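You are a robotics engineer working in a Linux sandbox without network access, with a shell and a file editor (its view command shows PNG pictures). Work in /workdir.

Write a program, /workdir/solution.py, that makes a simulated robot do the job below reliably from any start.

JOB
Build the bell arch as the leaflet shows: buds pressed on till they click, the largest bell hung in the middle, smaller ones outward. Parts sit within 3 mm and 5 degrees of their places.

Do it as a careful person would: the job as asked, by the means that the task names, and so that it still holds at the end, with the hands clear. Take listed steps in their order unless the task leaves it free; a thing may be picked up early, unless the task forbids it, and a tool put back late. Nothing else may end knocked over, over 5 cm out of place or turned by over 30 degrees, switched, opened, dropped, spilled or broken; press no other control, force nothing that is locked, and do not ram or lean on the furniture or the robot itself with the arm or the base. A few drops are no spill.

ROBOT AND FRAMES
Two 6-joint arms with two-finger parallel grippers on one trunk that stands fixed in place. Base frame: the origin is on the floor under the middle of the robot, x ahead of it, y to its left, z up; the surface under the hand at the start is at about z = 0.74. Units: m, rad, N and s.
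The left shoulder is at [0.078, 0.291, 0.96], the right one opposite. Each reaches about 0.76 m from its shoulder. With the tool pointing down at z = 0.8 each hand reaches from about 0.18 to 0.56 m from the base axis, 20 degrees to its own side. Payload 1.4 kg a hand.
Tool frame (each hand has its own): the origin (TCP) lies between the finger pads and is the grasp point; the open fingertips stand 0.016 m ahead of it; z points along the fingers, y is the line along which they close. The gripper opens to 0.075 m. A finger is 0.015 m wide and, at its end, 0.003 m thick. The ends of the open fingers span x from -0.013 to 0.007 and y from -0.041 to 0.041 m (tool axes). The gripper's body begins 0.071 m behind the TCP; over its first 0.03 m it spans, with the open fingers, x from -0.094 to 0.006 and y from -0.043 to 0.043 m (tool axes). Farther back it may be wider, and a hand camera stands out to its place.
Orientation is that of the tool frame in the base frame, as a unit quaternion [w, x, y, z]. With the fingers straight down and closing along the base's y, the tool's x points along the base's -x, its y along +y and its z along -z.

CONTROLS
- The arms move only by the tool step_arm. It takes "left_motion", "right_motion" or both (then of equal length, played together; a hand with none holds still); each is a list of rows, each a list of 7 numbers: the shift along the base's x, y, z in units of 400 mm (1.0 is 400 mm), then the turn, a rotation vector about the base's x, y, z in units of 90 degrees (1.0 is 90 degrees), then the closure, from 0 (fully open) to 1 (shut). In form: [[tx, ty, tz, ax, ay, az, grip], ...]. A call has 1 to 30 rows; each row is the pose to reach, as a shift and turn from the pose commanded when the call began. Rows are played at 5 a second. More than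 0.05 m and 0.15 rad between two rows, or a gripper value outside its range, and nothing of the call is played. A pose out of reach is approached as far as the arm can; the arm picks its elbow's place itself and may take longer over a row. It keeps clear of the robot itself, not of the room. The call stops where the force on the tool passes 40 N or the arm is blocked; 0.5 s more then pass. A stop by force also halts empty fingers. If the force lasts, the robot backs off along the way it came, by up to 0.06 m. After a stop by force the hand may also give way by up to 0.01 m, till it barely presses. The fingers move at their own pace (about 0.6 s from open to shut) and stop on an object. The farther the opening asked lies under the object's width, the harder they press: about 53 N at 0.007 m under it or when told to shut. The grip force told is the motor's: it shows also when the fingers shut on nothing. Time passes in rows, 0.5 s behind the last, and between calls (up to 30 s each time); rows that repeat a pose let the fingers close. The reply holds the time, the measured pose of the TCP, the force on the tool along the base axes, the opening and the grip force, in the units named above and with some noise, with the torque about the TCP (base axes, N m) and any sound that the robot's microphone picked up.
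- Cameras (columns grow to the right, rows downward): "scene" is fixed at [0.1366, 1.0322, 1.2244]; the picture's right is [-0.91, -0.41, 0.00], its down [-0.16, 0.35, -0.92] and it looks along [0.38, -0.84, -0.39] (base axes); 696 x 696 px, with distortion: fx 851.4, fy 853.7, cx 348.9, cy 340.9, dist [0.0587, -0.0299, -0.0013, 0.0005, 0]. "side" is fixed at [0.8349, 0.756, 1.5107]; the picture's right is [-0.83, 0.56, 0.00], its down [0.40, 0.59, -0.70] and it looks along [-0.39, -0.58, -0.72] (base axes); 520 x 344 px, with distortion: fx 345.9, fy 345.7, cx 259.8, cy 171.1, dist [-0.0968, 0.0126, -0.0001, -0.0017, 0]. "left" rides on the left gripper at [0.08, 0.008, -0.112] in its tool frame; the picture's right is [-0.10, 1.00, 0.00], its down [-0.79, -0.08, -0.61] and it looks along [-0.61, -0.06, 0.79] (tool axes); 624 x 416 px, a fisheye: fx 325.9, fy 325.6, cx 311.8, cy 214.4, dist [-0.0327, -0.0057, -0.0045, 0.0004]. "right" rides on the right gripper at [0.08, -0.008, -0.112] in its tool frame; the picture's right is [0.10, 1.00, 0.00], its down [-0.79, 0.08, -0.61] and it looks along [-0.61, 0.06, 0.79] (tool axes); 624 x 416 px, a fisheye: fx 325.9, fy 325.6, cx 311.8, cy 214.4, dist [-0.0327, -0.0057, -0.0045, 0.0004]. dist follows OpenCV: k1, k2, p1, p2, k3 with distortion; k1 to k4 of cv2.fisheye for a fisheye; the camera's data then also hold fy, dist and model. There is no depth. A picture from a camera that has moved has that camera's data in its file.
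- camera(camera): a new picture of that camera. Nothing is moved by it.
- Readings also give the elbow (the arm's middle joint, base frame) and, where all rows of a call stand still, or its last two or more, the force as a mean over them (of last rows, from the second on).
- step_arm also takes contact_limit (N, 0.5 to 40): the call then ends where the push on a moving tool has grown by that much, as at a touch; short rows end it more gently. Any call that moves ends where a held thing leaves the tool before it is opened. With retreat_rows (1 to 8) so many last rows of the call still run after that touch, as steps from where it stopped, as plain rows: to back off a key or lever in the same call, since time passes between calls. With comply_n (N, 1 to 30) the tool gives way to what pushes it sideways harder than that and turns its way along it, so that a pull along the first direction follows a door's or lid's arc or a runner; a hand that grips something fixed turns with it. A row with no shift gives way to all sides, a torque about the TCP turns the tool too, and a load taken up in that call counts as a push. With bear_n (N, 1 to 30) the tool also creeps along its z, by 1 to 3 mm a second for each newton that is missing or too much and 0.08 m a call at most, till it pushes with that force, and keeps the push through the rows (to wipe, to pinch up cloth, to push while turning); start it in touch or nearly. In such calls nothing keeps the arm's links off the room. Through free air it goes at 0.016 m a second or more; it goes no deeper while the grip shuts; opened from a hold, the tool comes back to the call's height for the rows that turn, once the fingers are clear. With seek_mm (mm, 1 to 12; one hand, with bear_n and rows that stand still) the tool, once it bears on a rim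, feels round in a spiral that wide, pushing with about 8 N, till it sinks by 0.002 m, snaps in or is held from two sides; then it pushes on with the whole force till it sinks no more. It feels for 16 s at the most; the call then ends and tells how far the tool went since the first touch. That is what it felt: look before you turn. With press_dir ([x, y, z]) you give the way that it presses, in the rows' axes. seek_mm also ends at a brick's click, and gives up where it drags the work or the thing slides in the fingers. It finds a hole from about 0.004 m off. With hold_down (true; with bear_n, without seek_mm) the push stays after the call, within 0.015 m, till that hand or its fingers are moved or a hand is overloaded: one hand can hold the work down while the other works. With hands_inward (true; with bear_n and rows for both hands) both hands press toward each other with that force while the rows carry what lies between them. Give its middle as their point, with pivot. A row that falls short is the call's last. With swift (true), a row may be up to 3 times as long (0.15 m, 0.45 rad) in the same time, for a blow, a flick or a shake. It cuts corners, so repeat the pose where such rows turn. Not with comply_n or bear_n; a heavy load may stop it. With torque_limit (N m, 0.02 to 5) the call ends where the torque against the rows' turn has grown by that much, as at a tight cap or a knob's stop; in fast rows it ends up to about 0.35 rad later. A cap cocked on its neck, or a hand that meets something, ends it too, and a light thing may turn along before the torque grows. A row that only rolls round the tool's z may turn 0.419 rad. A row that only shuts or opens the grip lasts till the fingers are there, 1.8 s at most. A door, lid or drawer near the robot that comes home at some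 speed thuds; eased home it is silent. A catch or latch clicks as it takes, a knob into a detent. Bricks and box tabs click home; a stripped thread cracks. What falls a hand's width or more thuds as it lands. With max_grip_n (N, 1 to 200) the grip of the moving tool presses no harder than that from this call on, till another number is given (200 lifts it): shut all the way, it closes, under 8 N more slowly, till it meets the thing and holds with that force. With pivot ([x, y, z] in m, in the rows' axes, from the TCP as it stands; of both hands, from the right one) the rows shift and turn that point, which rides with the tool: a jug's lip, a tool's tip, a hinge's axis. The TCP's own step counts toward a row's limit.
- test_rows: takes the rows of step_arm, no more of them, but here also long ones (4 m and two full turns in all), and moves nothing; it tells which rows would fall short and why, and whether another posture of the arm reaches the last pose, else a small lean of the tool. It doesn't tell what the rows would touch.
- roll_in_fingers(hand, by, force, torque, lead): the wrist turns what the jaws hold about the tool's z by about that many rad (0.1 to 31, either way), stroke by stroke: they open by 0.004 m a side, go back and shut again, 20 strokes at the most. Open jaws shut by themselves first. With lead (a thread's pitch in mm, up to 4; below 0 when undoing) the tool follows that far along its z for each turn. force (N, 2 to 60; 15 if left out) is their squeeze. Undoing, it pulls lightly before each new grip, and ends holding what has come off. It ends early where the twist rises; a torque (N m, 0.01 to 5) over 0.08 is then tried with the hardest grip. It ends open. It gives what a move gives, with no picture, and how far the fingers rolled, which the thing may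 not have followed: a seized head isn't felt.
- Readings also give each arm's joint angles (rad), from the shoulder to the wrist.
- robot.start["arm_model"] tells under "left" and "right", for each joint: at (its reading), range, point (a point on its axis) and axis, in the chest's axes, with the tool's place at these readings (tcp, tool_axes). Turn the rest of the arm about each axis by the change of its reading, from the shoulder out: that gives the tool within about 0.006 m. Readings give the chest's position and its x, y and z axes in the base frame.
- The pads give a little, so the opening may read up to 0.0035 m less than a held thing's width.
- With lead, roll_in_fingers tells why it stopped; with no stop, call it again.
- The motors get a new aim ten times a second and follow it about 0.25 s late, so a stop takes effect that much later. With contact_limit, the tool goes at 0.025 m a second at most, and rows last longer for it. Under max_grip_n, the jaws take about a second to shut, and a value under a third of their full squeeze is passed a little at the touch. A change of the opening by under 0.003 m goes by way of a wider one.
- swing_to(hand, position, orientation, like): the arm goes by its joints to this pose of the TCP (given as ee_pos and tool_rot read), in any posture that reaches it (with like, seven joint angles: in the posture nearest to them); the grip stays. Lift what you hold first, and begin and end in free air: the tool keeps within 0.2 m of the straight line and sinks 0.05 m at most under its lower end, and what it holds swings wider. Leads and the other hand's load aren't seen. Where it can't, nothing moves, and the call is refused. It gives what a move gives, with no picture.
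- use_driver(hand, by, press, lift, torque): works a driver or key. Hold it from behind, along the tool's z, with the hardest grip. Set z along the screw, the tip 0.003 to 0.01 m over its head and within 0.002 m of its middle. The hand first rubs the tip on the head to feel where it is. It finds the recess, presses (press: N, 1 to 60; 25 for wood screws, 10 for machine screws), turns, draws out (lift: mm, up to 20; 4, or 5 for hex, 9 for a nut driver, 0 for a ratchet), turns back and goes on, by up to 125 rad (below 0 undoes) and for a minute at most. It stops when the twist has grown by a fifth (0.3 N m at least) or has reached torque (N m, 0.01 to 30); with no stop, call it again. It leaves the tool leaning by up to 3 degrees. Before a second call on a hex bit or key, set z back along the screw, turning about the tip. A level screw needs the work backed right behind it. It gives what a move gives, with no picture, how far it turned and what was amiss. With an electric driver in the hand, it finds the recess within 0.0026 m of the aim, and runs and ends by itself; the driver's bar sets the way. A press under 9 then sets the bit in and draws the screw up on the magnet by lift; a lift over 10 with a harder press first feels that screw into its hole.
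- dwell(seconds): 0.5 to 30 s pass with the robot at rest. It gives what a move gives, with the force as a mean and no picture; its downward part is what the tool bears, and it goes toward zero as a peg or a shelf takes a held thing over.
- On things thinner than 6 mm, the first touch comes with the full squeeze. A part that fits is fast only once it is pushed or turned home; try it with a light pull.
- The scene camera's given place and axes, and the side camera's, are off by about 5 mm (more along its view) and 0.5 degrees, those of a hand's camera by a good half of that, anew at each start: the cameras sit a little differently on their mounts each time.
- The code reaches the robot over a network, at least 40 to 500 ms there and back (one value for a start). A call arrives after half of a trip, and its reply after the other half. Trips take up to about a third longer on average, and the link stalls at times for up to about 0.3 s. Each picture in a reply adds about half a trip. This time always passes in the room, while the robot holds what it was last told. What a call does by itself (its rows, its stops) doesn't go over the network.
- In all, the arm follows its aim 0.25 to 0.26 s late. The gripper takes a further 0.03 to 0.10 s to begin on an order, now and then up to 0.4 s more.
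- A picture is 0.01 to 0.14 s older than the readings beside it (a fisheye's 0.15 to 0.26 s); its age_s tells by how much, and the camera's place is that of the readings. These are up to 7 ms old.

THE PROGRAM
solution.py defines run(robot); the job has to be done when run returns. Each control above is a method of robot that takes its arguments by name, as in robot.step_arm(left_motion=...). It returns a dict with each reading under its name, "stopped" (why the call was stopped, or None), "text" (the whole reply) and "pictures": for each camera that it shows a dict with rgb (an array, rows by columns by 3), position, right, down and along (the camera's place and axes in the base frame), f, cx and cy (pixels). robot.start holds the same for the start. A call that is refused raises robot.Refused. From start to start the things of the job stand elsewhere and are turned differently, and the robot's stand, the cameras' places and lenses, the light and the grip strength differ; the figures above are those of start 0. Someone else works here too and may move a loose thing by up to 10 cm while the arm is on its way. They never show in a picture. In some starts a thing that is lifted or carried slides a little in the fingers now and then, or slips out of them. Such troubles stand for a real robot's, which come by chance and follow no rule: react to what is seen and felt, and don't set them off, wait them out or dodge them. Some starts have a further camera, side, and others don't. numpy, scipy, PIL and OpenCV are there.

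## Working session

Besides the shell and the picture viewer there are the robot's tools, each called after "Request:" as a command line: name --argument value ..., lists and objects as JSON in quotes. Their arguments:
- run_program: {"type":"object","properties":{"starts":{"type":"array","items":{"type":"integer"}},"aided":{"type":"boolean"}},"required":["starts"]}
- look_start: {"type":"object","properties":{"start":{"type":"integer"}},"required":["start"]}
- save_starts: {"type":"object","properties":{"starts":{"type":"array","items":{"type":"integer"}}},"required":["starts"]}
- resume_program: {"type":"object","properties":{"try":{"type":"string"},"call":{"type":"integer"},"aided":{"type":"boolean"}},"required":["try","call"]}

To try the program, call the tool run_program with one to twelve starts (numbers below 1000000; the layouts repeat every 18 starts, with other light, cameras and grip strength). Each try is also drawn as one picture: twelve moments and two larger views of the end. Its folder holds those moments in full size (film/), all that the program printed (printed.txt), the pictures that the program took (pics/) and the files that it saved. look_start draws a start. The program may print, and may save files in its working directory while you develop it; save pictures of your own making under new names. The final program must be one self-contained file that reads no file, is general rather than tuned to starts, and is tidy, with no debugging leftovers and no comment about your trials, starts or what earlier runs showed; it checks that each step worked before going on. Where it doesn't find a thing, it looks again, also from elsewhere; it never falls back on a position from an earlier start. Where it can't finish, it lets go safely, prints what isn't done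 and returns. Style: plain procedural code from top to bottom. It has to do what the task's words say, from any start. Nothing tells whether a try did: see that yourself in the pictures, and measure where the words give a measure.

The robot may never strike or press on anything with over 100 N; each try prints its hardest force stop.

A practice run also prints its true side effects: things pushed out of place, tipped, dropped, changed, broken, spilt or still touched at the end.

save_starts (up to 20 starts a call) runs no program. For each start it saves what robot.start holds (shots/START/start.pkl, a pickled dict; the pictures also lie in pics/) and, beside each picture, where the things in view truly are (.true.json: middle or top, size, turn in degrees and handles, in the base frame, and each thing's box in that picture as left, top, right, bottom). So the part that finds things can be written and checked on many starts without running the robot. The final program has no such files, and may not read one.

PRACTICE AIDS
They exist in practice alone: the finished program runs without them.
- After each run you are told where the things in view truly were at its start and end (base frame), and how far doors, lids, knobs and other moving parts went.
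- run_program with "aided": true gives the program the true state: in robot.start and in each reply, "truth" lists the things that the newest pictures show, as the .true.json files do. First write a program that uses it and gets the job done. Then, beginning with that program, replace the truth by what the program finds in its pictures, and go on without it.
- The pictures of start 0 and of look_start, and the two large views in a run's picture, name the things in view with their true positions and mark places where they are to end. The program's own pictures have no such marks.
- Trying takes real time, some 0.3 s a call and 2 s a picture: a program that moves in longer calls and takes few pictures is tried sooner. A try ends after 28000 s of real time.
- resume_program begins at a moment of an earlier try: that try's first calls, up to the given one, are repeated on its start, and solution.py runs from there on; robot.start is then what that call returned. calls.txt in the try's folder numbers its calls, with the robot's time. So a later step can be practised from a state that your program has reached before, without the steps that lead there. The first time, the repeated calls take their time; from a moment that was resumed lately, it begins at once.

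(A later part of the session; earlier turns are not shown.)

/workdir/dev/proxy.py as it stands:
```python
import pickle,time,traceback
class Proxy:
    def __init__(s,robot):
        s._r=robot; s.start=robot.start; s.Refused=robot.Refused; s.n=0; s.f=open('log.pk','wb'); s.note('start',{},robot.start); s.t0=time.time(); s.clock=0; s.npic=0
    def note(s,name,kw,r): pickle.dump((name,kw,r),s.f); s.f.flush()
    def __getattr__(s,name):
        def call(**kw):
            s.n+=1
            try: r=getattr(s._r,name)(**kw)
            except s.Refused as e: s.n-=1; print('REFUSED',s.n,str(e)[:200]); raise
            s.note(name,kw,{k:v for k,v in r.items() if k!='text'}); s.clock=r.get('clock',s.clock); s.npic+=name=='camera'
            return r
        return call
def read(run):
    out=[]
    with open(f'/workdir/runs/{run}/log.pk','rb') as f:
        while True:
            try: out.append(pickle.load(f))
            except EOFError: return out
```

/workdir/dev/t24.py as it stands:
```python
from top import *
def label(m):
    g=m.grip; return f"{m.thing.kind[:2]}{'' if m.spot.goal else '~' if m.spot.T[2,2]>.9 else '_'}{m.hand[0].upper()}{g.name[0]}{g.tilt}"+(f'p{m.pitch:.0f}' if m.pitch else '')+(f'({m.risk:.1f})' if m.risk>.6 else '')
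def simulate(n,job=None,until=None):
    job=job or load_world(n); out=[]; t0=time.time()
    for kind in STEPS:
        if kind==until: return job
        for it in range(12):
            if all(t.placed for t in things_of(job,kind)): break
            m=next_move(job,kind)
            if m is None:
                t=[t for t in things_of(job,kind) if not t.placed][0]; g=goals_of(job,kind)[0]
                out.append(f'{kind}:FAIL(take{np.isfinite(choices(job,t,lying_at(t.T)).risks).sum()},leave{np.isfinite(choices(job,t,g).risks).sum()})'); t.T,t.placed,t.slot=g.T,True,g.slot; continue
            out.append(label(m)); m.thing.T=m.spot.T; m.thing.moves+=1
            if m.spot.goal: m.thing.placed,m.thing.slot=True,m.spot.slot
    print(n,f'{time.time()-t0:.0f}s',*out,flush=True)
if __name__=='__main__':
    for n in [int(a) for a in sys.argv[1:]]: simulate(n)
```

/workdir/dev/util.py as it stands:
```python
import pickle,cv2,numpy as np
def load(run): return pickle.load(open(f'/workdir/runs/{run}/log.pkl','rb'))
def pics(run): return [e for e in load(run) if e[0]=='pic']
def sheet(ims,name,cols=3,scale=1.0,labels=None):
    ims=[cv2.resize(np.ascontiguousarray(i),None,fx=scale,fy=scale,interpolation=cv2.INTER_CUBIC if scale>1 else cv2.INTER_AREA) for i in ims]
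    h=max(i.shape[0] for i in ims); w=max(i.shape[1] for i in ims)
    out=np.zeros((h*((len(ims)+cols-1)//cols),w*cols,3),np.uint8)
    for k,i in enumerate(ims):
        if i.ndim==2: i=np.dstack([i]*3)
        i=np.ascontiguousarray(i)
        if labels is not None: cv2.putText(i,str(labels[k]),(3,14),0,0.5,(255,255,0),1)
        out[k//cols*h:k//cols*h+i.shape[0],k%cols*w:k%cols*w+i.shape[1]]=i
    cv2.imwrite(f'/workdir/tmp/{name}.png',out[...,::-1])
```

View /workdir/tmp/a.png

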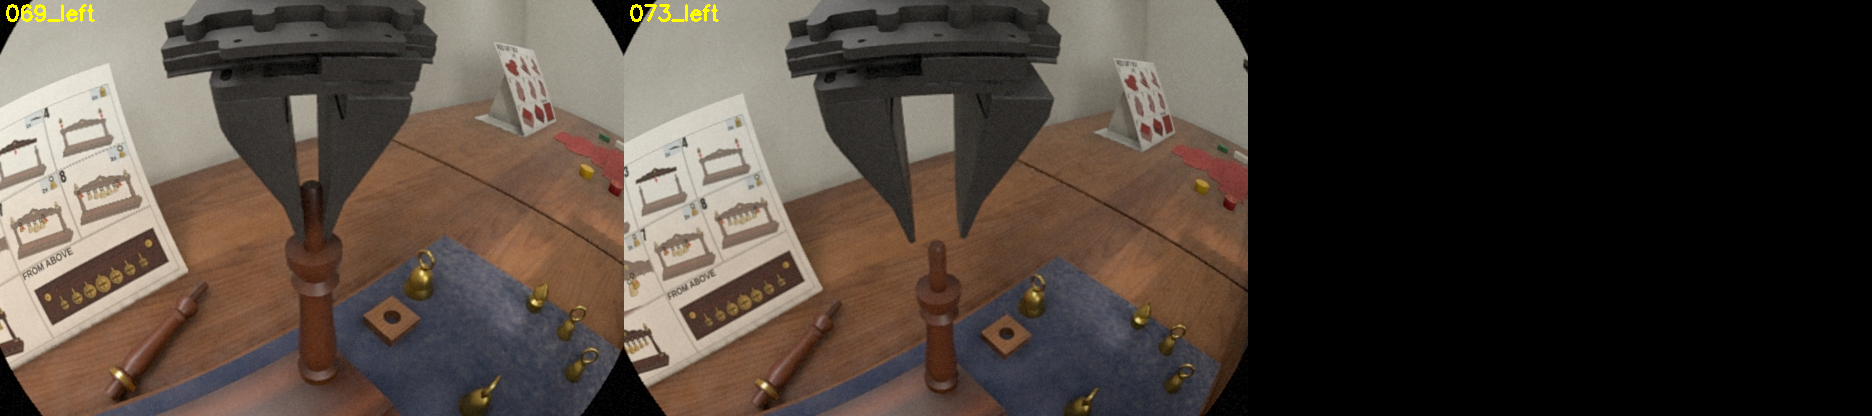

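```bash
cd /workdir && cat src/70_plan.py
```

```text
# ---------------------------------------------------------------- choosing grips and places

def blocks_of(kind):
    """Boxes and cylinders (middle, half sizes; in mm) that enclose a thing."""
    if kind in BELLS:
        radius, height = BELLS[kind]
        body = height - BELL_HEAD
        return [((0, 0, 0.1 * body), (radius, 0.1 * body)), ((0, 0, 0.35 * body), (0.83 * radius, 0.15 * body)),
                ((0, 0, 0.7 * body), (0.7 * radius, 0.2 * body)), ((0, 0, height - 13), (2, 11.3, 13))]
    return {"post": [((0, 0, 10), (7, 10)), ((0, 0, 82), (14.5, 63)), ((0, 0, 162), (5, 17))],
            "bud": [((0, 0, 14), (11, 14)), ((0, 0, 34), (6, 7))],
            "plinth": [((0, 0, 6.5), (50, 195, 6.5)), ((0, 0, 24), (44, 188, 11))],
            "lintel": [((0, 0, 11), (11, 185, 11)), ((6, 0, 33), (4, 134, 11)), ((6, 0, 52), (4, 30, 11))]
            + [((-30, k * HOOK_PITCH, 12.5), (20, 2, 5)) for k in range(-3, 4)],
            "leaflet": [((20, 0, 149), (20, LEAFLET[0] / 2, 149))]}[kind]


def solids_of(thing):
    """A thing's blocks, grown by a margin that is wider round what topples easily."""
    T = thing.T @ frame(turn(1, np.arctan2(LEAFLET[1], LEAFLET[2]))) if thing.kind == "leaflet" else thing.T
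    shaky = thing.kind == "post" and not thing.placed and T[2, 2] > 0.5
    margin = 0.008 if shaky else 0.004 if thing.kind == "leaflet" else 0.0 if thing.placed or thing.kind == "plinth" else 0.002
    return [solid(T, np.array(middle) * MM, np.array(half) * MM, margin) for middle, half in blocks_of(thing.kind)]


def ground_solids(job):
    blocks = [((0, 0, -9), (FELT_HALF[0] + 5, FELT_HALF[1] + 5, 9))]
    for x, y, length, width, height in (RIB, (*CUP[:3], *CUP[2:4])):
        blocks += [((x, side * y, height / 2), (length / 2, width / 2, height / 2)) for side in (-1, 1)]
    return ([solid(job.board, np.array(middle) * MM, np.array(half) * MM) for middle, half in blocks]
            + [solid(frame(), (0.6, 0, TABLE_TOP - 0.05), (0.6, 1.5, 0.05))])


def obstacles(job, arm, *ignored):
    return fixed_solids(arm.hand) + [part for thing in others(job, *ignored) for part in solids_of(thing)]


def new_grip(name, point, widths, tilt, headings, cost, depth=9.0, force=200.0):
    """A way to hold a thing: tool poses in its frame, all alike by the thing's symmetry."""
    R = tool_axes(np.array(headings) * DEG, tilt * DEG)
    return SimpleNamespace(name=name, tilt=tilt, widths=np.array(widths) * MM, gap=(widths[1] + 15) * MM, cost=cost, force=force,
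                           point=np.array(point) * MM, poses=frame(R, (point - R @ (-1.0, 0, depth)) * MM))


def grips_of(kind):
    round_about, sideways = np.arange(0, 360, 10), [*range(-135, -35, 7), *range(44, 150, 7)]
    if kind == "post":
        return ([new_grip("pin", (0, 0, 160), (6, 13), tilt, round_about, abs(tilt - 15) / 120 + 0.3 * (tilt < -20))
                 for tilt in (-65, -58, -52, -47, -43, -30, -15, 0, 10, 20, 27, 40, 50)]
                + [new_grip("belly", (0, 0, 48), (21, 31), tilt, round_about, 0.7, 10.0) for tilt in sideways])
    if kind == "bud":
        return ([new_grip("base", (0, 0, 13.5), (17, 25), tilt, round_about, abs(tilt - 30) / 100, 9.5) for tilt in range(-20, 60, 10)]
                + [new_grip("side", (0, 0, 10), (17, 25), tilt, round_about, 0.6, 11.0) for tilt in sideways])
    if kind == "lintel":
        return ([new_grip("crest", (6.3, 0, 45), (4, 11), tilt, [heading], 0.1 + abs(tilt) / 200, 5)
                 for heading in (90, -90) for tilt in (-15, 0, 15, 30)]
                + [new_grip("hooks", (-35, side * HOOK_PITCH / 2, 13), (43, 50), tilt, [heading], abs(tilt - best) / 100)
                   for heading, best, tilts in ((0, 35, (20, 28, 35, 42, 50, 62, 75)), (180, 10, (-65, -50, 0, 8, 16, 24)))
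                   for tilt in tilts for side in (-1, 1)])
    radius, height = BELLS[kind]
    ring, body = height - RING_RADIUS - RING_WIRE, height - BELL_HEAD
    return ([new_grip("ring", (0, 0, ring), (18, 26), tilt, (0, 180), abs(tilt - 35) / 150, 7, 20.0) for tilt in range(-20, 50, 10)]
            + [new_grip("skirt", (0, 0, 0.5 * body), (1.3 * radius - 3, 2 * radius + 3), tilt, (heading, heading + 180),
                        0.55 + abs(wrap(heading, 180)) / 300, 11.5, 20.0)
               for tilt in [-28, -20, 0, 15, 30] + sideways for heading in range(0, 180, 15)])


def clear_of_palm(grip, shape):
    """Whether a thing held like this stays clear of the gripper's body."""
    points = apply(inverse(grip.poses[0]), shape["skin"])
    return (np.linalg.norm(points[:, None] - HAND_BALLS[:, :3], axis=-1) - HAND_BALLS[:, 3]).min() > 0.005


def usable_grips(shapes):
    return {kind: [grip for grip in grips_of(kind) if clear_of_palm(grip, shapes[kind])] for kind in STEPS}


def rate(job, arm, ways, openings, solids):
    """A mark for each row of tool poses: higher with more room for the joints and the hand, -inf where it will not do."""
    q = solve_joints(arm.base, ways)
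    joints = joint_room(arm, q).min(1)
    marks = 0.5 * np.minimum(joints / 0.25, 1) - 0.1 * np.abs(q[..., 4:]).sum(2).max(1)
    stretch = np.maximum(STRETCHED - q[..., 2], 0)
    marks -= stretch[:, 0] + stretch.max(1)
    valid, least = np.flatnonzero(joints > 0.03), np.full(len(ways), 0.012)
    for stage in range(ways.shape[1]):
        centres, radii = arm_balls(arm, q[valid, stage], openings[valid])
        above = gaps(centres, radii - 0.003 * (radii < 0.0037) + 0.006 * (radii > 0.015), ground_solids(job)) > 0.001
        valid, centres = valid[above], centres[above]
        as_read = arm_balls(SimpleNamespace(base=arm_base(arm.hand)), q[valid, stage] - arm.offsets, openings[valid])
        least[valid] = np.min([least[valid], gaps(centres, radii, solids), gaps(*as_read, fixed_solids(arm.hand)) - 0.006], 0)
        valid = valid[least[valid] > 0.001]
    marks = np.where(np.isin(np.arange(len(ways)), valid), marks + least / 0.012, -np.inf)
    for hand, T in job.refused:
        if hand == arm.hand:
            marks -= 0.6 * (np.abs(ways[:, 0] - T)[:, :3].max(1) @ (1, 1, 1, 10) < 0.7)
    return marks


def best_of(job, marks_of, tools):
    """The best mark that either arm has for any of these tool poses, with that arm and pose."""
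    options = [(marks.max(), arm, tools[np.argmax(marks)]) for arm in job.arms.values() for marks in [marks_of(arm)]]
    return max(options, key=lambda option: option[0])


def backed(T, by=0.045):
    return T @ frame(p=(0, 0, -by))


def new_spot(T, approach, pitches=(0,), pivot=(0.0, 0.0, 0.0), **more):
    """Where a thing lies or is to go, the shifts that it comes by, and how far it may be pitched about pivot when let go."""
    return SimpleNamespace(**dict(dict(T=T, approach=np.array(approach), pitches=pitches, pivot=pivot, goal=False, cost=0.0), **more))


def pitched(job, kind, spot, tools, pitch):
    """Tool poses turned about their own y through the spot's pivot; a thing set down like that keeps its height."""
    pivot = apply(spot.T, spot.pivot)
    R = rotation(tools[:, :3, 1] * pitch * DEG)
    lift = 0.0 if spot.goal else job.shapes[kind]["spots"][:, 0].max() * abs(np.sin(pitch * DEG))
    return frame(R @ tools[:, :3, :3], pivot + lift * UP + (R @ (tools[:, :3, 3] - pivot)[..., None])[..., 0])


def in_sight(arm, tools, point):
    """The angle by which a point lies inside the picture of the hand's camera, for an array of tool poses."""
    x, y, z = ((inverse(tools) @ np.r_[point, 1])[:, :3] - arm.mount[:3, 3]).T
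    return np.minimum(25 * DEG - np.abs(np.arctan2(-x, z) - 26 * DEG), 45 * DEG - np.arctan2(np.abs(y), z))


def choices(job, thing, spot):
    """For each hand and grip in turn: the risk of using it at this spot, and the best tool pose and pitch."""
    grips = job.grips[thing.kind]
    owner = np.concatenate([[k] * len(grip.poses) for k, grip in enumerate(grips)] * len(spot.pitches))
    plain = spot.T @ np.concatenate([grip.poses for grip in grips])
    tools = np.concatenate([pitched(job, thing.kind, spot, plain, pitch) for pitch in spot.pitches])
    pitches, count = np.repeat(spot.pitches, len(plain)), 2 * len(grips)
    names, openings, costs = (np.array([getattr(grip, key) for grip in grips])[owner] for key in ("name", "gap", "cost"))
    found = SimpleNamespace(spot=spot, risks=np.full(count, np.inf), tools=np.zeros((count, 4, 4)), pitches=np.zeros(count))
    upright = (tools[:, 2, 2] < -0.45) & (np.abs(tools[:, 2, 1]) < 0.45)
    for first, arm in zip((0, len(grips)), job.arms.values()):
        sight = in_sight(arm, tools, apply(spot.T, spot.pivot))
        steep = unit((tools @ arm.mount)[:, :3, 3] - spot.T[:3, 3])[:, 2]
        useful = (names != "crest") & (sight > 0) if spot.goal else upright
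        for name in set(names[useful]):
            some = np.flatnonzero(useful & (names == name))
            own = solids_of(SimpleNamespace(kind="lintel", T=spot.T, placed=True))[:3] if name == "hooks" else []
            ways = np.stack([tools[some], backed(tools[some])] + [shifted(tools[some], by) for by in spot.approach], 1)
            marks = rate(job, arm, ways, openings[some], obstacles(job, arm, thing) + own)
            marks -= np.abs(pitches[some]) / 60 + spot.cost + costs[some]
            marks -= spot.goal * (np.maximum(0.4 - 3 * sight[some], 0) + (thing.kind == "post") * np.maximum(1.0 - 4 * steep[some], 0))
            marks -= spot.goal * {"side": 0.2, "skirt": 0.4, "rim": 0.4}.get(name, 0)
            order = np.argsort(marks)[np.isfinite(np.sort(marks))]
            keys = first + owner[some[order]]
            found.risks[keys], found.tools[keys], found.pitches[keys] = np.exp(-2 * marks[order]), tools[some[order]], pitches[some[order]]
    return found


def lying_at(T):
    """The spot from which a thing is lifted: straight up, or a little toward the robot if it does not stand."""
    return new_spot(T, [0.035 * UP - 0.012 * X_AXIS * (T[2, 2] < 0.9)])


def add_rim_grips(job, bell):
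    """For a lying bell that the usual grips can hardly reach: add the best pinches on its rim, a little askew if need be."""
    if choices(job, bell, lying_at(bell.T)).risks.min() < 1.5:
        return
    R = np.array([tool_axes(yaw * DEG, tilt * DEG, roll * DEG)
                  for yaw in range(-90, 91, 4) for tilt in range(20, 62, 2) for roll in range(-35, 36, 7)])
    R, radius = R[np.abs(R[:, :, 1] @ bell.T[:3, 2]) < 0.35], BELLS[bell.kind][0]
    tools = frame(R, apply(bell.T, 0.004 * UP) + 0.002 * UP - R @ (-0.001, 0, 0.0115))
    ways = np.stack([tools, backed(tools), shifted(tools, lying_at(bell.T).approach[0])], 1)
    for arm in job.arms.values():
        marks = rate(job, arm, ways, np.full(len(R), (2 * radius + 18) * MM), obstacles(job, arm, bell))
        marks -= 2 * np.abs(R[:, :, 1] @ bell.T[:3, 2])
        slants = np.round(R[:, 2, 1] / 0.12)
        for k in {np.argmax(np.where(slants == slant, marks, -np.inf)) for slant in np.unique(slants[np.isfinite(marks)])}:
            grip = new_grip("rim", (0, 0, 4), (1.5 * radius, 2 * radius + 3), 0, [0], 0.7, force=20.0)
            grip.poses = frame(turn(2, [0, np.pi])) @ inverse(bell.T) @ tools[k]
            job.grips[bell.kind].append(grip)


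def in_socket(plinth, slot):
    return plinth @ frame(p=np.array([SOCKET_X, slot * SPAN, 35 - ENTRY["post"]]) * MM)


def places_of(job, kind):
    """The places of this kind of part in the arch, by their slots."""
    plinth = things_of(job, "plinth")[0].T
    shoulders = {post.slot: apply(post.T, SHOULDER * MM * UP) for post in things_of(job, "post") if post.placed}
    if kind == "post":
        spots = [new_spot(in_socket(plinth, slot), [0.026 * UP, 0.05 * UP], slot=slot) for slot in (-1, 1)]
    elif kind == "lintel":
        span = shoulders[1] - shoulders[-1]
        axes = np.array([unit(np.cross(span, UP)), unit(span), np.cross(unit(np.cross(span, UP)), unit(span))]).T
        spots = [new_spot(frame(axes, shoulders[-1] + span / 2), [0.047 * UP], slot=0)]
    elif kind == "bud":
        spots = [new_spot(frame(plinth[:3, :3], shoulders[slot] + BAR[1] * MM * UP), [0.027 * UP], slot=slot) for slot in (-1, 1)]
    else:
        lintel, ring = things_of(job, "lintel")[0].T, (BELLS[kind][1] - 2 * RING_WIRE) * MM * UP
        axes, number = turn(2, yaw_of(lintel)), list(BELLS).index(kind)
        way = np.array([(0, 0, 5), (-4, 0, 9.5), (-17, 0, 11.4), (-25, 0, 11.4)]) * MM @ axes.T
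        spots = [new_spot(frame(axes, apply(lintel, np.array([HOOK[2][0], slot * HOOK_PITCH, HUNG_RING]) * MM) - ring),
                          way, (0, -12, 12, -24, 24, -34, 34), ring, slot=slot) for slot in sorted({-number, number})]
    return {spot.slot: SimpleNamespace(**dict(vars(spot), goal=True)) for spot in spots}


def goals_of(job, kind):
    taken = [thing.slot for thing in things_of(job, kind) if thing.placed]
    return [spot for slot, spot in places_of(job, kind).items() if slot not in taken]


def goal_choices(job, thing):
    return [choices(job, thing, spot) for spot in goals_of(job, thing.kind)]


def resting_spots(job, thing, near):
    """Free places on the felt or the plinth to put a thing down, those in the open and close to near first."""
    kind, skin = thing.kind, job.shapes[thing.kind]["skin"]
    plinth = things_of(job, "plinth")[0]
    places = [apply(job.board, (x, y, 0)) for x in np.arange(-0.12, 0.13, 0.04) for y in np.arange(-0.39, 0.4, 0.06)]
    places += [apply(plinth.T, (x, y, 0.035)) for x in (-0.022, 0.0) for y in (-0.1, -0.05, 0, 0.05, 0.1) if not job.reserved]
    if kind == "lintel":
        turns = [turn(2, yaw_of(plinth.T) + (yaw + flip) * DEG) for yaw in (0, 22, -22) for flip in (0, 180)]
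    else:
        standing = range(0, 180, 30) if kind in BELLS else [0]
        lying = turn(1, (105 if kind in BELLS else 90) * DEG)
        rolled = turn(2, np.arctan2(thing.T[2, 1], -thing.T[2, 0]) * (kind in BELLS and thing.T[2, 2] < 0.5))
        turns = [turn(2, yaw * DEG) for yaw in standing] + [turn(2, yaw * DEG) @ lying @ rolled for yaw in range(0, 360, 30)]
    tipped = np.array([0, -0.4, 0.4, -0.75, 0.75, -1, 1]) * STEADY_TILT.get(kind, 0)
    around = [part for other in others(job, thing, plinth) for part in solids_of(other)] + fixed_solids("left") + job.reserved
    room = gaps(np.array(places)[:, None] + 0.02 * UP, 0.0, around + solids_of(plinth), 0.08)
    for k in np.argsort(np.linalg.norm((places - near)[:, :2], axis=1) - 3 * room):
        place = places[k]
        solids = around + ground_solids(job)[1:-1] + solids_of(plinth) * bool(place[2] < FELT_TOP + 0.01)
        for R in turns:
            T = frame(R, place - R @ (MIDDLE[kind] * MM * UP) * [1, 1, 0] - (skin @ R[2]).min() * UP)
            points, stands = apply(T, skin), R[2, 2] > 0.9
            low = points[(points[:, 2] < place[2] + 0.002) & (np.linalg.norm(points - place, axis=1) < 0.07)]
            level = np.all(np.abs(ground_height(job, low) - place[2]) < 0.005) and np.all(on_board(job, low, -0.012 if stands else -0.04))
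            raised = points + np.maximum(place[2] + 0.008 - points[:, 2:], 0) * UP
            if level and (stands or place[2] < FELT_TOP + 0.01) and gaps(raised[None], 0.0, solids)[0] > 0.006:
                cost = 0.7 * (kind == "post") if stands else 0.2
                yield new_spot(shifted(T, 0.001 * UP), [0.025 * UP], np.unique(tipped * stands), cost=cost)


def safest_move(job, thing, take, goals, stops):
    """The first pick and place of the least risky way to a goal. stops lists the choices to leave and to retake at each resting place."""
    leaves = goals + [leave for leave, _ in stops]
    risks = np.array([leave.risks + 0.1 * np.linalg.norm((leave.spot.T - thing.T)[:3, 3]) for leave in leaves])
    retakes = np.array([retake.risks + 0.04 + 0.05 * thing.moves for _, retake in stops]).reshape(-1, risks.shape[1])
    after = np.r_[np.zeros(len(goals)), np.full(len(stops), np.inf)]
    for _ in range(4):
        after[len(goals):] = (retakes + (risks + after[:, None]).min(0)).min(1)
    total = take.risks + risks + after[:, None] + 100 * job.early * (after[:, None] == 0)
    place, key = np.unravel_index(np.argmin(total), total.shape)
    hand, number = divmod(key, len(job.grips[thing.kind]))
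    return SimpleNamespace(thing=thing, hand=HANDS[hand], grip=job.grips[thing.kind][number], take=take.tools[key], spot=leaves[place].spot,
                           leave=leaves[place].tools[key], pitch=leaves[place].pitches[key], risk=total[place, key])


def plan_route(job, thing, take, goals):
    """Weigh more and more resting places till a way is safe enough. Returns its first move, or None."""
    stops, move = [], safest_move(job, thing, take, goals, [])
    for spot in resting_spots(job, thing, 0.6 * goals[0].spot.T[:3, 3] + 0.4 * thing.T[:3, 3]):
        if move.risk < 0.45 + 0.005 * len(stops) or len(stops) > 500 or np.isinf(take.risks.min()):
            break
        stops.append((choices(job, thing, spot), choices(job, thing, lying_at(spot.T))))
        move = safest_move(job, thing, take, goals, stops)
    return move if move.risk < 100 else None


def plan_move(job, kind):
    """The next pick and place on the way of a part of this kind into the arch, or None."""
    options = [(thing, choices(job, thing, lying_at(thing.T)), goal_choices(job, thing))
               for thing in things_of(job, kind) if not thing.placed]
    options.sort(key=lambda option: safest_move(job, *option, []).risk)
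    return next(filter(None, (plan_route(job, *option) for option in options)), None)


def when_due(job, kind):
    """The job with the arch added as it will stand when this kind of part is next."""
    future = SimpleNamespace(**dict(vars(job), early=True, reserved=solids_of(things_of(job, "plinth")[0])))
    for earlier in STEPS[:STEPS.index(kind)]:
        added = [SimpleNamespace(kind=earlier, T=spot.T, placed=True, slot=spot.slot) for spot in goals_of(future, earlier)]
        future.things = added + future.things
    return future


def plan_fetch(job):
    """A move that brings out early a part that the arch would shut in, or None."""
    for thing in (thing for thing in job.things if thing.kind in STEPS[2:] and not thing.placed and thing.moves < 2):
        future = when_due(job, thing.kind)
        take, later = (choices(world, thing, lying_at(thing.T)) for world in (job, future))
        if later.risks.min() > take.risks.min() + 0.25:
            move = plan_route(future, thing, take, goal_choices(future, thing))
            if move:
                return move
    return None
```

Request:
run_program --starts '[188]' --aided true

```text
start 188: the program ran to its end; ended at 297 s after 134 calls; force stops 0; side effects: none; picture: runs/025_start188/film.png
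truly, at the start (base frame, m): rosewood plinth middle [0.39, 0.245, 0.775], turned -88.0 degrees; turned post middle [0.541, 0.192, 0.755], turned 33.0 degrees; turned post middle [0.232, -0.01, 0.847], turned 88.0 degrees; lintel middle [0.235, 0.241, 0.799], turned -88.0 degrees; tiny brass bell middle [0.233, -0.108, 0.78], turned 14.0 degrees; small brass bell middle [0.266, 0.657, 0.783], turned -23.0 degrees; medium brass bell middle [0.442, -0.072, 0.786], turned 179.0 degrees; large brass bell middle [0.193, 0.619, 0.789], turned 103.0 degrees; medium brass bell middle [0.283, 0.59, 0.786], turned 164.0 degrees; small brass bell middle [0.306, -0.007, 0.783], turned -88.0 degrees; tiny brass bell middle [0.27, -0.15, 0.78], turned 23.0 degrees; brass bud middle [0.374, 0.525, 0.778], turned -126.0 degrees; brass bud middle [0.324, -0.155, 0.778], turned -120.0 degrees; blue felt board middle [0.32, 0.244, 0.755], turned -88.0 degrees
truly, at the end (base frame, m): rosewood plinth middle [0.39, 0.245, 0.775], turned -88.0 degrees; turned post middle [0.541, 0.192, 0.755], turned 33.0 degrees; turned post middle [0.412, 0.081, 0.862], turned 120.0 degrees; lintel middle [0.235, 0.241, 0.799], turned -88.0 degrees; tiny brass bell middle [0.233, -0.108, 0.78], turned 14.0 degrees; small brass bell middle [0.267, 0.657, 0.783], turned -23.0 degrees; medium brass bell middle [0.442, -0.072, 0.786], turned 179.0 degrees; large brass bell middle [0.193, 0.619, 0.789], turned 103.0 degrees; medium brass bell middle [0.283, 0.59, 0.786], turned 164.0 degrees; small brass bell middle [0.306, -0.007, 0.783], turned -88.0 degrees; tiny brass bell middle [0.27, -0.15, 0.78], turned 23.0 degrees; brass bud middle [0.374, 0.525, 0.778], turned -126.0 degrees; brass bud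 middle [0.324, -0.155, 0.778], turned -120.0 degrees; blue felt board middle [0.32, 0.244, 0.755], turned -88.0 degrees
end 134 296.4 328 left ['post', 'lintel', 'bud', 'large', 'medium', 'small', 'tiny']
```

```bash
cd /workdir && cat runs/025_start188/dbg.txt; ls runs/025_start188; cat dev/lib.py | head -60; cat dev/t114.py | head -50
```

```text
found [('lea', 0), ('pli', 72), ('lin', 70), ('pos', 63), ('tin', 55), ('med', 58), ('bud', 56), ('tin', 56), ('lar', 58), ('sma', 56), ('bud', 58), ('med', 58), ('sma', 53), ('pos', 42)] missing []
#28 t51 r82 post goal -1 left pin 20 p0.0 m0.1 from [232. -10. 839.]
  take [0.4 0.9 0. ] 8.5
  lower 0 0 False [-2.2  1.7  0.5] [-5.1  3.7  5.9] []
  lower -1 0 True [ 1.8 -1.1  5.5] [-0.4  0.3  3.1] []
  home 14.0 [ 3.4 -2.5  6.3]
  lower 1 0 True [ 0.9 -0.5  4.6] [-3.3  1.3  0. ] []
  home 14.4 [ 2.9 -1.9  6.4]
  lower -2 0 True [ 2.7 -0.8  4.1] [-4.2  2.7 -2.6] []
  home 14.3 [ 3.3 -0.4  6.4]
  lower 2 0 True [-0.3  0.2  6.1] [-4.1  1.6  0. ] []
  home -0.4 [ 5.9 -3.2  0.9]
  home -5.3 [1.3 0.8 0.9]
  down 0.8
  check post 0.55 199 [ 0.6  1.1 -0.3] [ 1.6 -1.2  0. ]
no move post
  LOSE #99-117 post [163. -11. 773.] [159. 318. 768.]
no move post
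  LOSE #117-133 post [159. 318. 772.] [338. 118. 787.]
Not done: 1 of 2 post
Not done: 1 of 1 lintel
Not done: 2 of 2 bud
Not done: 1 of 1 large
Not done: 2 of 2 medium
Not done: 2 of 2 small
Not done: 2 of 2 tiny
Not done: the arch was not seen to stand upright
end 134 296.4 328 left ['post', 'lintel', 'bud', 'large', 'medium', 'small', 'tiny']
calls.txt
dbg.txt
film
film.png
log.pk
pics
printed.txt
solution.py
state28.pkl
import glob,os,sys,time,pickle
os.environ.setdefault('OMP_NUM_THREADS','1')
sys.path.insert(0,'/workdir/dev')
for _f in sorted(glob.glob(''+os.environ.get("SRC","/workdir/src")+'/*.py')): exec(compile(open(_f).read(),_f,'exec'))
from util import sheet
from proxy import read
np.set_printoptions(precision=2,suppress=True,linewidth=170)
COL=[(0,255,0),(0,255,255),(255,255,0),(255,0,255),(255,128,0),(120,120,255),(255,0,0)]
def draw(view,items,K=2,crop=None,flip=True):
    im=cv2.resize((255*(view['rgb'].clip(0,255)/255.)**0.75).astype(np.uint8),None,fx=K,fy=K,interpolation=cv2.INTER_CUBIC); allp=[]
    for shape,T,screens in items:
        P,N,st,px=visible_outline(view,shape,T,screens); allp.append(px)
        for u,s in zip(px,st): cv2.circle(im,tuple(int(v) for v in (u+0.5)*K),0 if K<3 else 1,COL[s],-1)
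    if crop:
        p=allp[0]; c=((p.min(0)+p.max(0))/2*K).astype(int) if len(p) else np.array([300,200])*K
        im=np.pad(im,((crop,crop),(crop,crop),(0,0)))[c[1]+crop//2:c[1]+crop//2+crop,c[0]+crop//2:c[0]+crop//2+crop]
    return im[::-1,::-1] if flip and view['lens']['model']=='fisheye' else im
def kind_of(name): return [k for k in ('large','medium','small','tiny','bud','post','lintel','plinth','board','leaflet','') if k in name][0]
from t24 import *
for n in [int(a) for a in sys.argv[1:]]:
    job=load_world(n); out=[]
    for it in range(25):
        strokes=plan_tow(job) if not can_build(job) else []
        if not strokes: break
        m=plan_clearing(job,strokes)
        if m: out.append(label(m)); m.thing.T=m.spot.T; m.thing.moves+=1; continue
        p=things_of(job,'plinth')[0]; mark=best_hitch(job,p.T,*strokes[0][:2],obstacles(job,job.arms['left'],p))[0]
        p.T=strokes[0][2]; out.append(f'tow{strokes[0][0]}[{mark:.1f}]{(p.T[:2,3]*1000).round()}{yaw_of(p.T)/DEG:.0f}')
    print(n,*out,can_build(job)); simulate(n,job)
```

```bash
cd /workdir/dev && cat sv2.py; cat rv.py | head -80; cat proxy.py
```

```text
from t20 import *
def load_survey(run):
    f=f'../tmp/sv_{run}.pkl'
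    if not os.path.exists(f):
        out=[]; truth={}; 
        with open(f'/workdir/runs/{run}/log.pk','rb') as h:
            L=[]
            while len([e for e in L if e[0]=='camera'])<14: L.append(pickle.load(h))
        for i,e in enumerate(L):
            if e[0]=='view': hd=e[1]['hand']; arms=e[2]['arms'] if 'arms' in e[2] else e[2]; out.append((hd,arms,L[i+1][2]['pictures'][hd]))
            if isinstance(e[2],dict):
                for t in e[2].get('truth',[]): truth[(t['name'],tuple(t['centre']))]=t
        s=L[0][2]; s['pictures']={k:v for k,v in s['pictures'].items() if k in HANDS}
        pickle.dump((s,out,list(truth.values())),open(f,'wb'))
    s,out,truth=pickle.load(open(f,'rb'))
    job=SimpleNamespace(shapes=SH,arms={h:new_arm(s,h) for h in HANDS},things=[],lost=None); views=[]
    for h,arms,p in out:
        for k in HANDS: job.arms[k].read,job.arms[k].side=arms[k].read,arms[k].side
        views.append(hand_view(job,job.arms[h],p))
    g=f'../tmp/cal_{run}.pkl'
    if not os.path.exists(g):
        for h in HANDS: calibrate_mount(job.arms[h],[v for v in views if v['hand']==h])
        calibrate_arms(job,views); find_leaflet(job,views)
        pickle.dump((job.arms,job.board,job.things,[(v['T'],[T for _,T in v['fingers']]) for v in views]),open(g,'wb'))
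    job.arms,job.board,job.things,vs=pickle.load(open(g,'rb'))
    for v,(T,fs) in zip(views,vs): v['T']=T; v['fingers']=[(s,F) for (s,_),F in zip(v['fingers'],fs)]
    return job,views,truth
if __name__=='__main__':
    for run in sys.argv[1:]:
        job,views,truth=load_survey(run); t1=time.time(); find_things(job,views)
        print(run,f'{time.time()-t1:.0f}s',compare(job,truth),flush=True)
        pickle.dump((job.arms,job.board,job.things),open(f'../tmp/w_{run}.pkl','wb'))
from lib import *
import copy
_f='/workdir/tmp/shapes.pkl'
if not os.path.exists(_f) or os.path.getmtime(_f)<max(os.path.getmtime(f'/workdir/src/{k}.py') for k in('15_sizes','20_shapes')): pickle.dump(make_shapes(),open(_f,'wb'))
SH=pickle.load(open(_f,'rb'))
class Run:
    def __init__(s,name):
        s.L=read(name); s.calls={}; s.views={}; n=0; last=None
        for e in s.L[1:]:
            if e[0]=='view':
                n=e[1]['n']-1; s.views[n+1]=dict(e[1],state=e[2])
                if last: s.views[last]['after']=e[2]
                last=n+1
            else: n+=1; s.calls[n]=e
    def job(s,n,after=False):
        v=s.views[n]; job=SimpleNamespace(shapes=SH,**copy.deepcopy(v['state'])); arm=job.arms[v['hand']]
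        view=hand_view(job,arm,s.calls[n][2]['pictures'][v['hand']])
        if after and 'after' in v:
            job=SimpleNamespace(shapes=SH,**copy.deepcopy(v['after'])); a=job.arms[v['hand']]; a.read,a.side=arm.read,arm.side; arm=a
        if arm.held is not None: arm.held.T=pose(arm)@arm.grasp
        return job,arm,view
    def truth(s,n): return s.calls[n][2].get('truth',[])
    def ls(s,a=0,b=9999): print(*[f"{n}:{v['hand'][0]}:{v['by'][-1]}" for n,v in s.views.items() if a<=n<=b])
    def pic(s,n,K=1,centre=None,size=None,after=True,plain=False):
        job,arm,view=s.job(n,after)
        im=draw(view,[] if plain else [(SH[t.kind],inverse(view['T'])@t.T,screens(job,view,t)) for t in job.things]+[(sh,T,[]) for sh,T in view['fingers']],K,flip=False)
        if size:
            c=np.array(centre if centre is not None else (312,250),float)
            if len(c)==3: c=pixels_of(view,c)
            c=(c*K).astype(int); im=np.pad(im,((size,size),(size,size),(0,0)))[c[1]+size//2:c[1]+size//2+size,c[0]+size//2:c[0]+size//2+size]
        im=np.ascontiguousarray(im[::-1,::-1]); cv2.putText(im,str(n),(3,14),0,.5,(255,255,255),1); return im
    def moves(s,a,b):
        for n in range(a,b+1):
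            name,kw,r=s.calls[n]
            if name!='step_arm': print(n,name); continue
            h='left' if 'left_motion' in kw else 'right'; m=np.array(kw[h+'_motion'])
            print(n,h[0],len(m),(m[-1,:3]*400).round(1),(m[-1,3:6]*90).round(1),'->',(np.array(r[h+'_ee_pos'])*1000).round(1),'F',r[h+'_ft_force'],'w',round(r[h+'_gripper_width']*1000,1),r['stopped'] or '',{k:v for k,v in r.items() if not k.startswith(('left','right','chest')) and k not in('stopped','clock','truth','pictures','taken') or ' hand ' in k} or '',{k:v for k,v in kw.items() if 'motion' not in k} or '')
def history(R,names,a=0,b=9999):
    seen={}
    for n in sorted(R.views):
        for t in R.truth(n):
            if any(k in t['name'] for k in names) and a<=n<=b:
                key=(t['name'],tuple(t['centre']),t.get('tilt'))
                if key not in seen: seen[key]=n; print(n,t['name'][-8:],[round(v*1000) for v in t['centre']],t['yaw'],t.get('tilt'),end=' | ')
    print()
import pickle,time,traceback
class Proxy:
    def __init__(s,robot):
        s._r=robot; s.start=robot.start; s.Refused=robot.Refused; s.n=0; s.f=open('log.pk','wb'); s.note('start',{},robot.start); s.t0=time.time(); s.clock=0; s.npic=0
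    def note(s,name,kw,r): pickle.dump((name,kw,r),s.f); s.f.flush()
    def __getattr__(s,name):
        def call(**kw):
            s.n+=1
            try: r=getattr(s._r,name)(**kw)
            except s.Refused as e: s.n-=1; print('REFUSED',s.n,str(e)[:200]); raise
            s.note(name,kw,{k:v for k,v in r.items() if k!='text'}); s.clock=r.get('clock',s.clock); s.npic+=name=='camera'
            return r
        return call
def read(run):
    out=[]
    with open(f'/workdir/runs/{run}/log.pk','rb') as f:
        while True:
            try: out.append(pickle.load(f))
            except EOFError: return out
```

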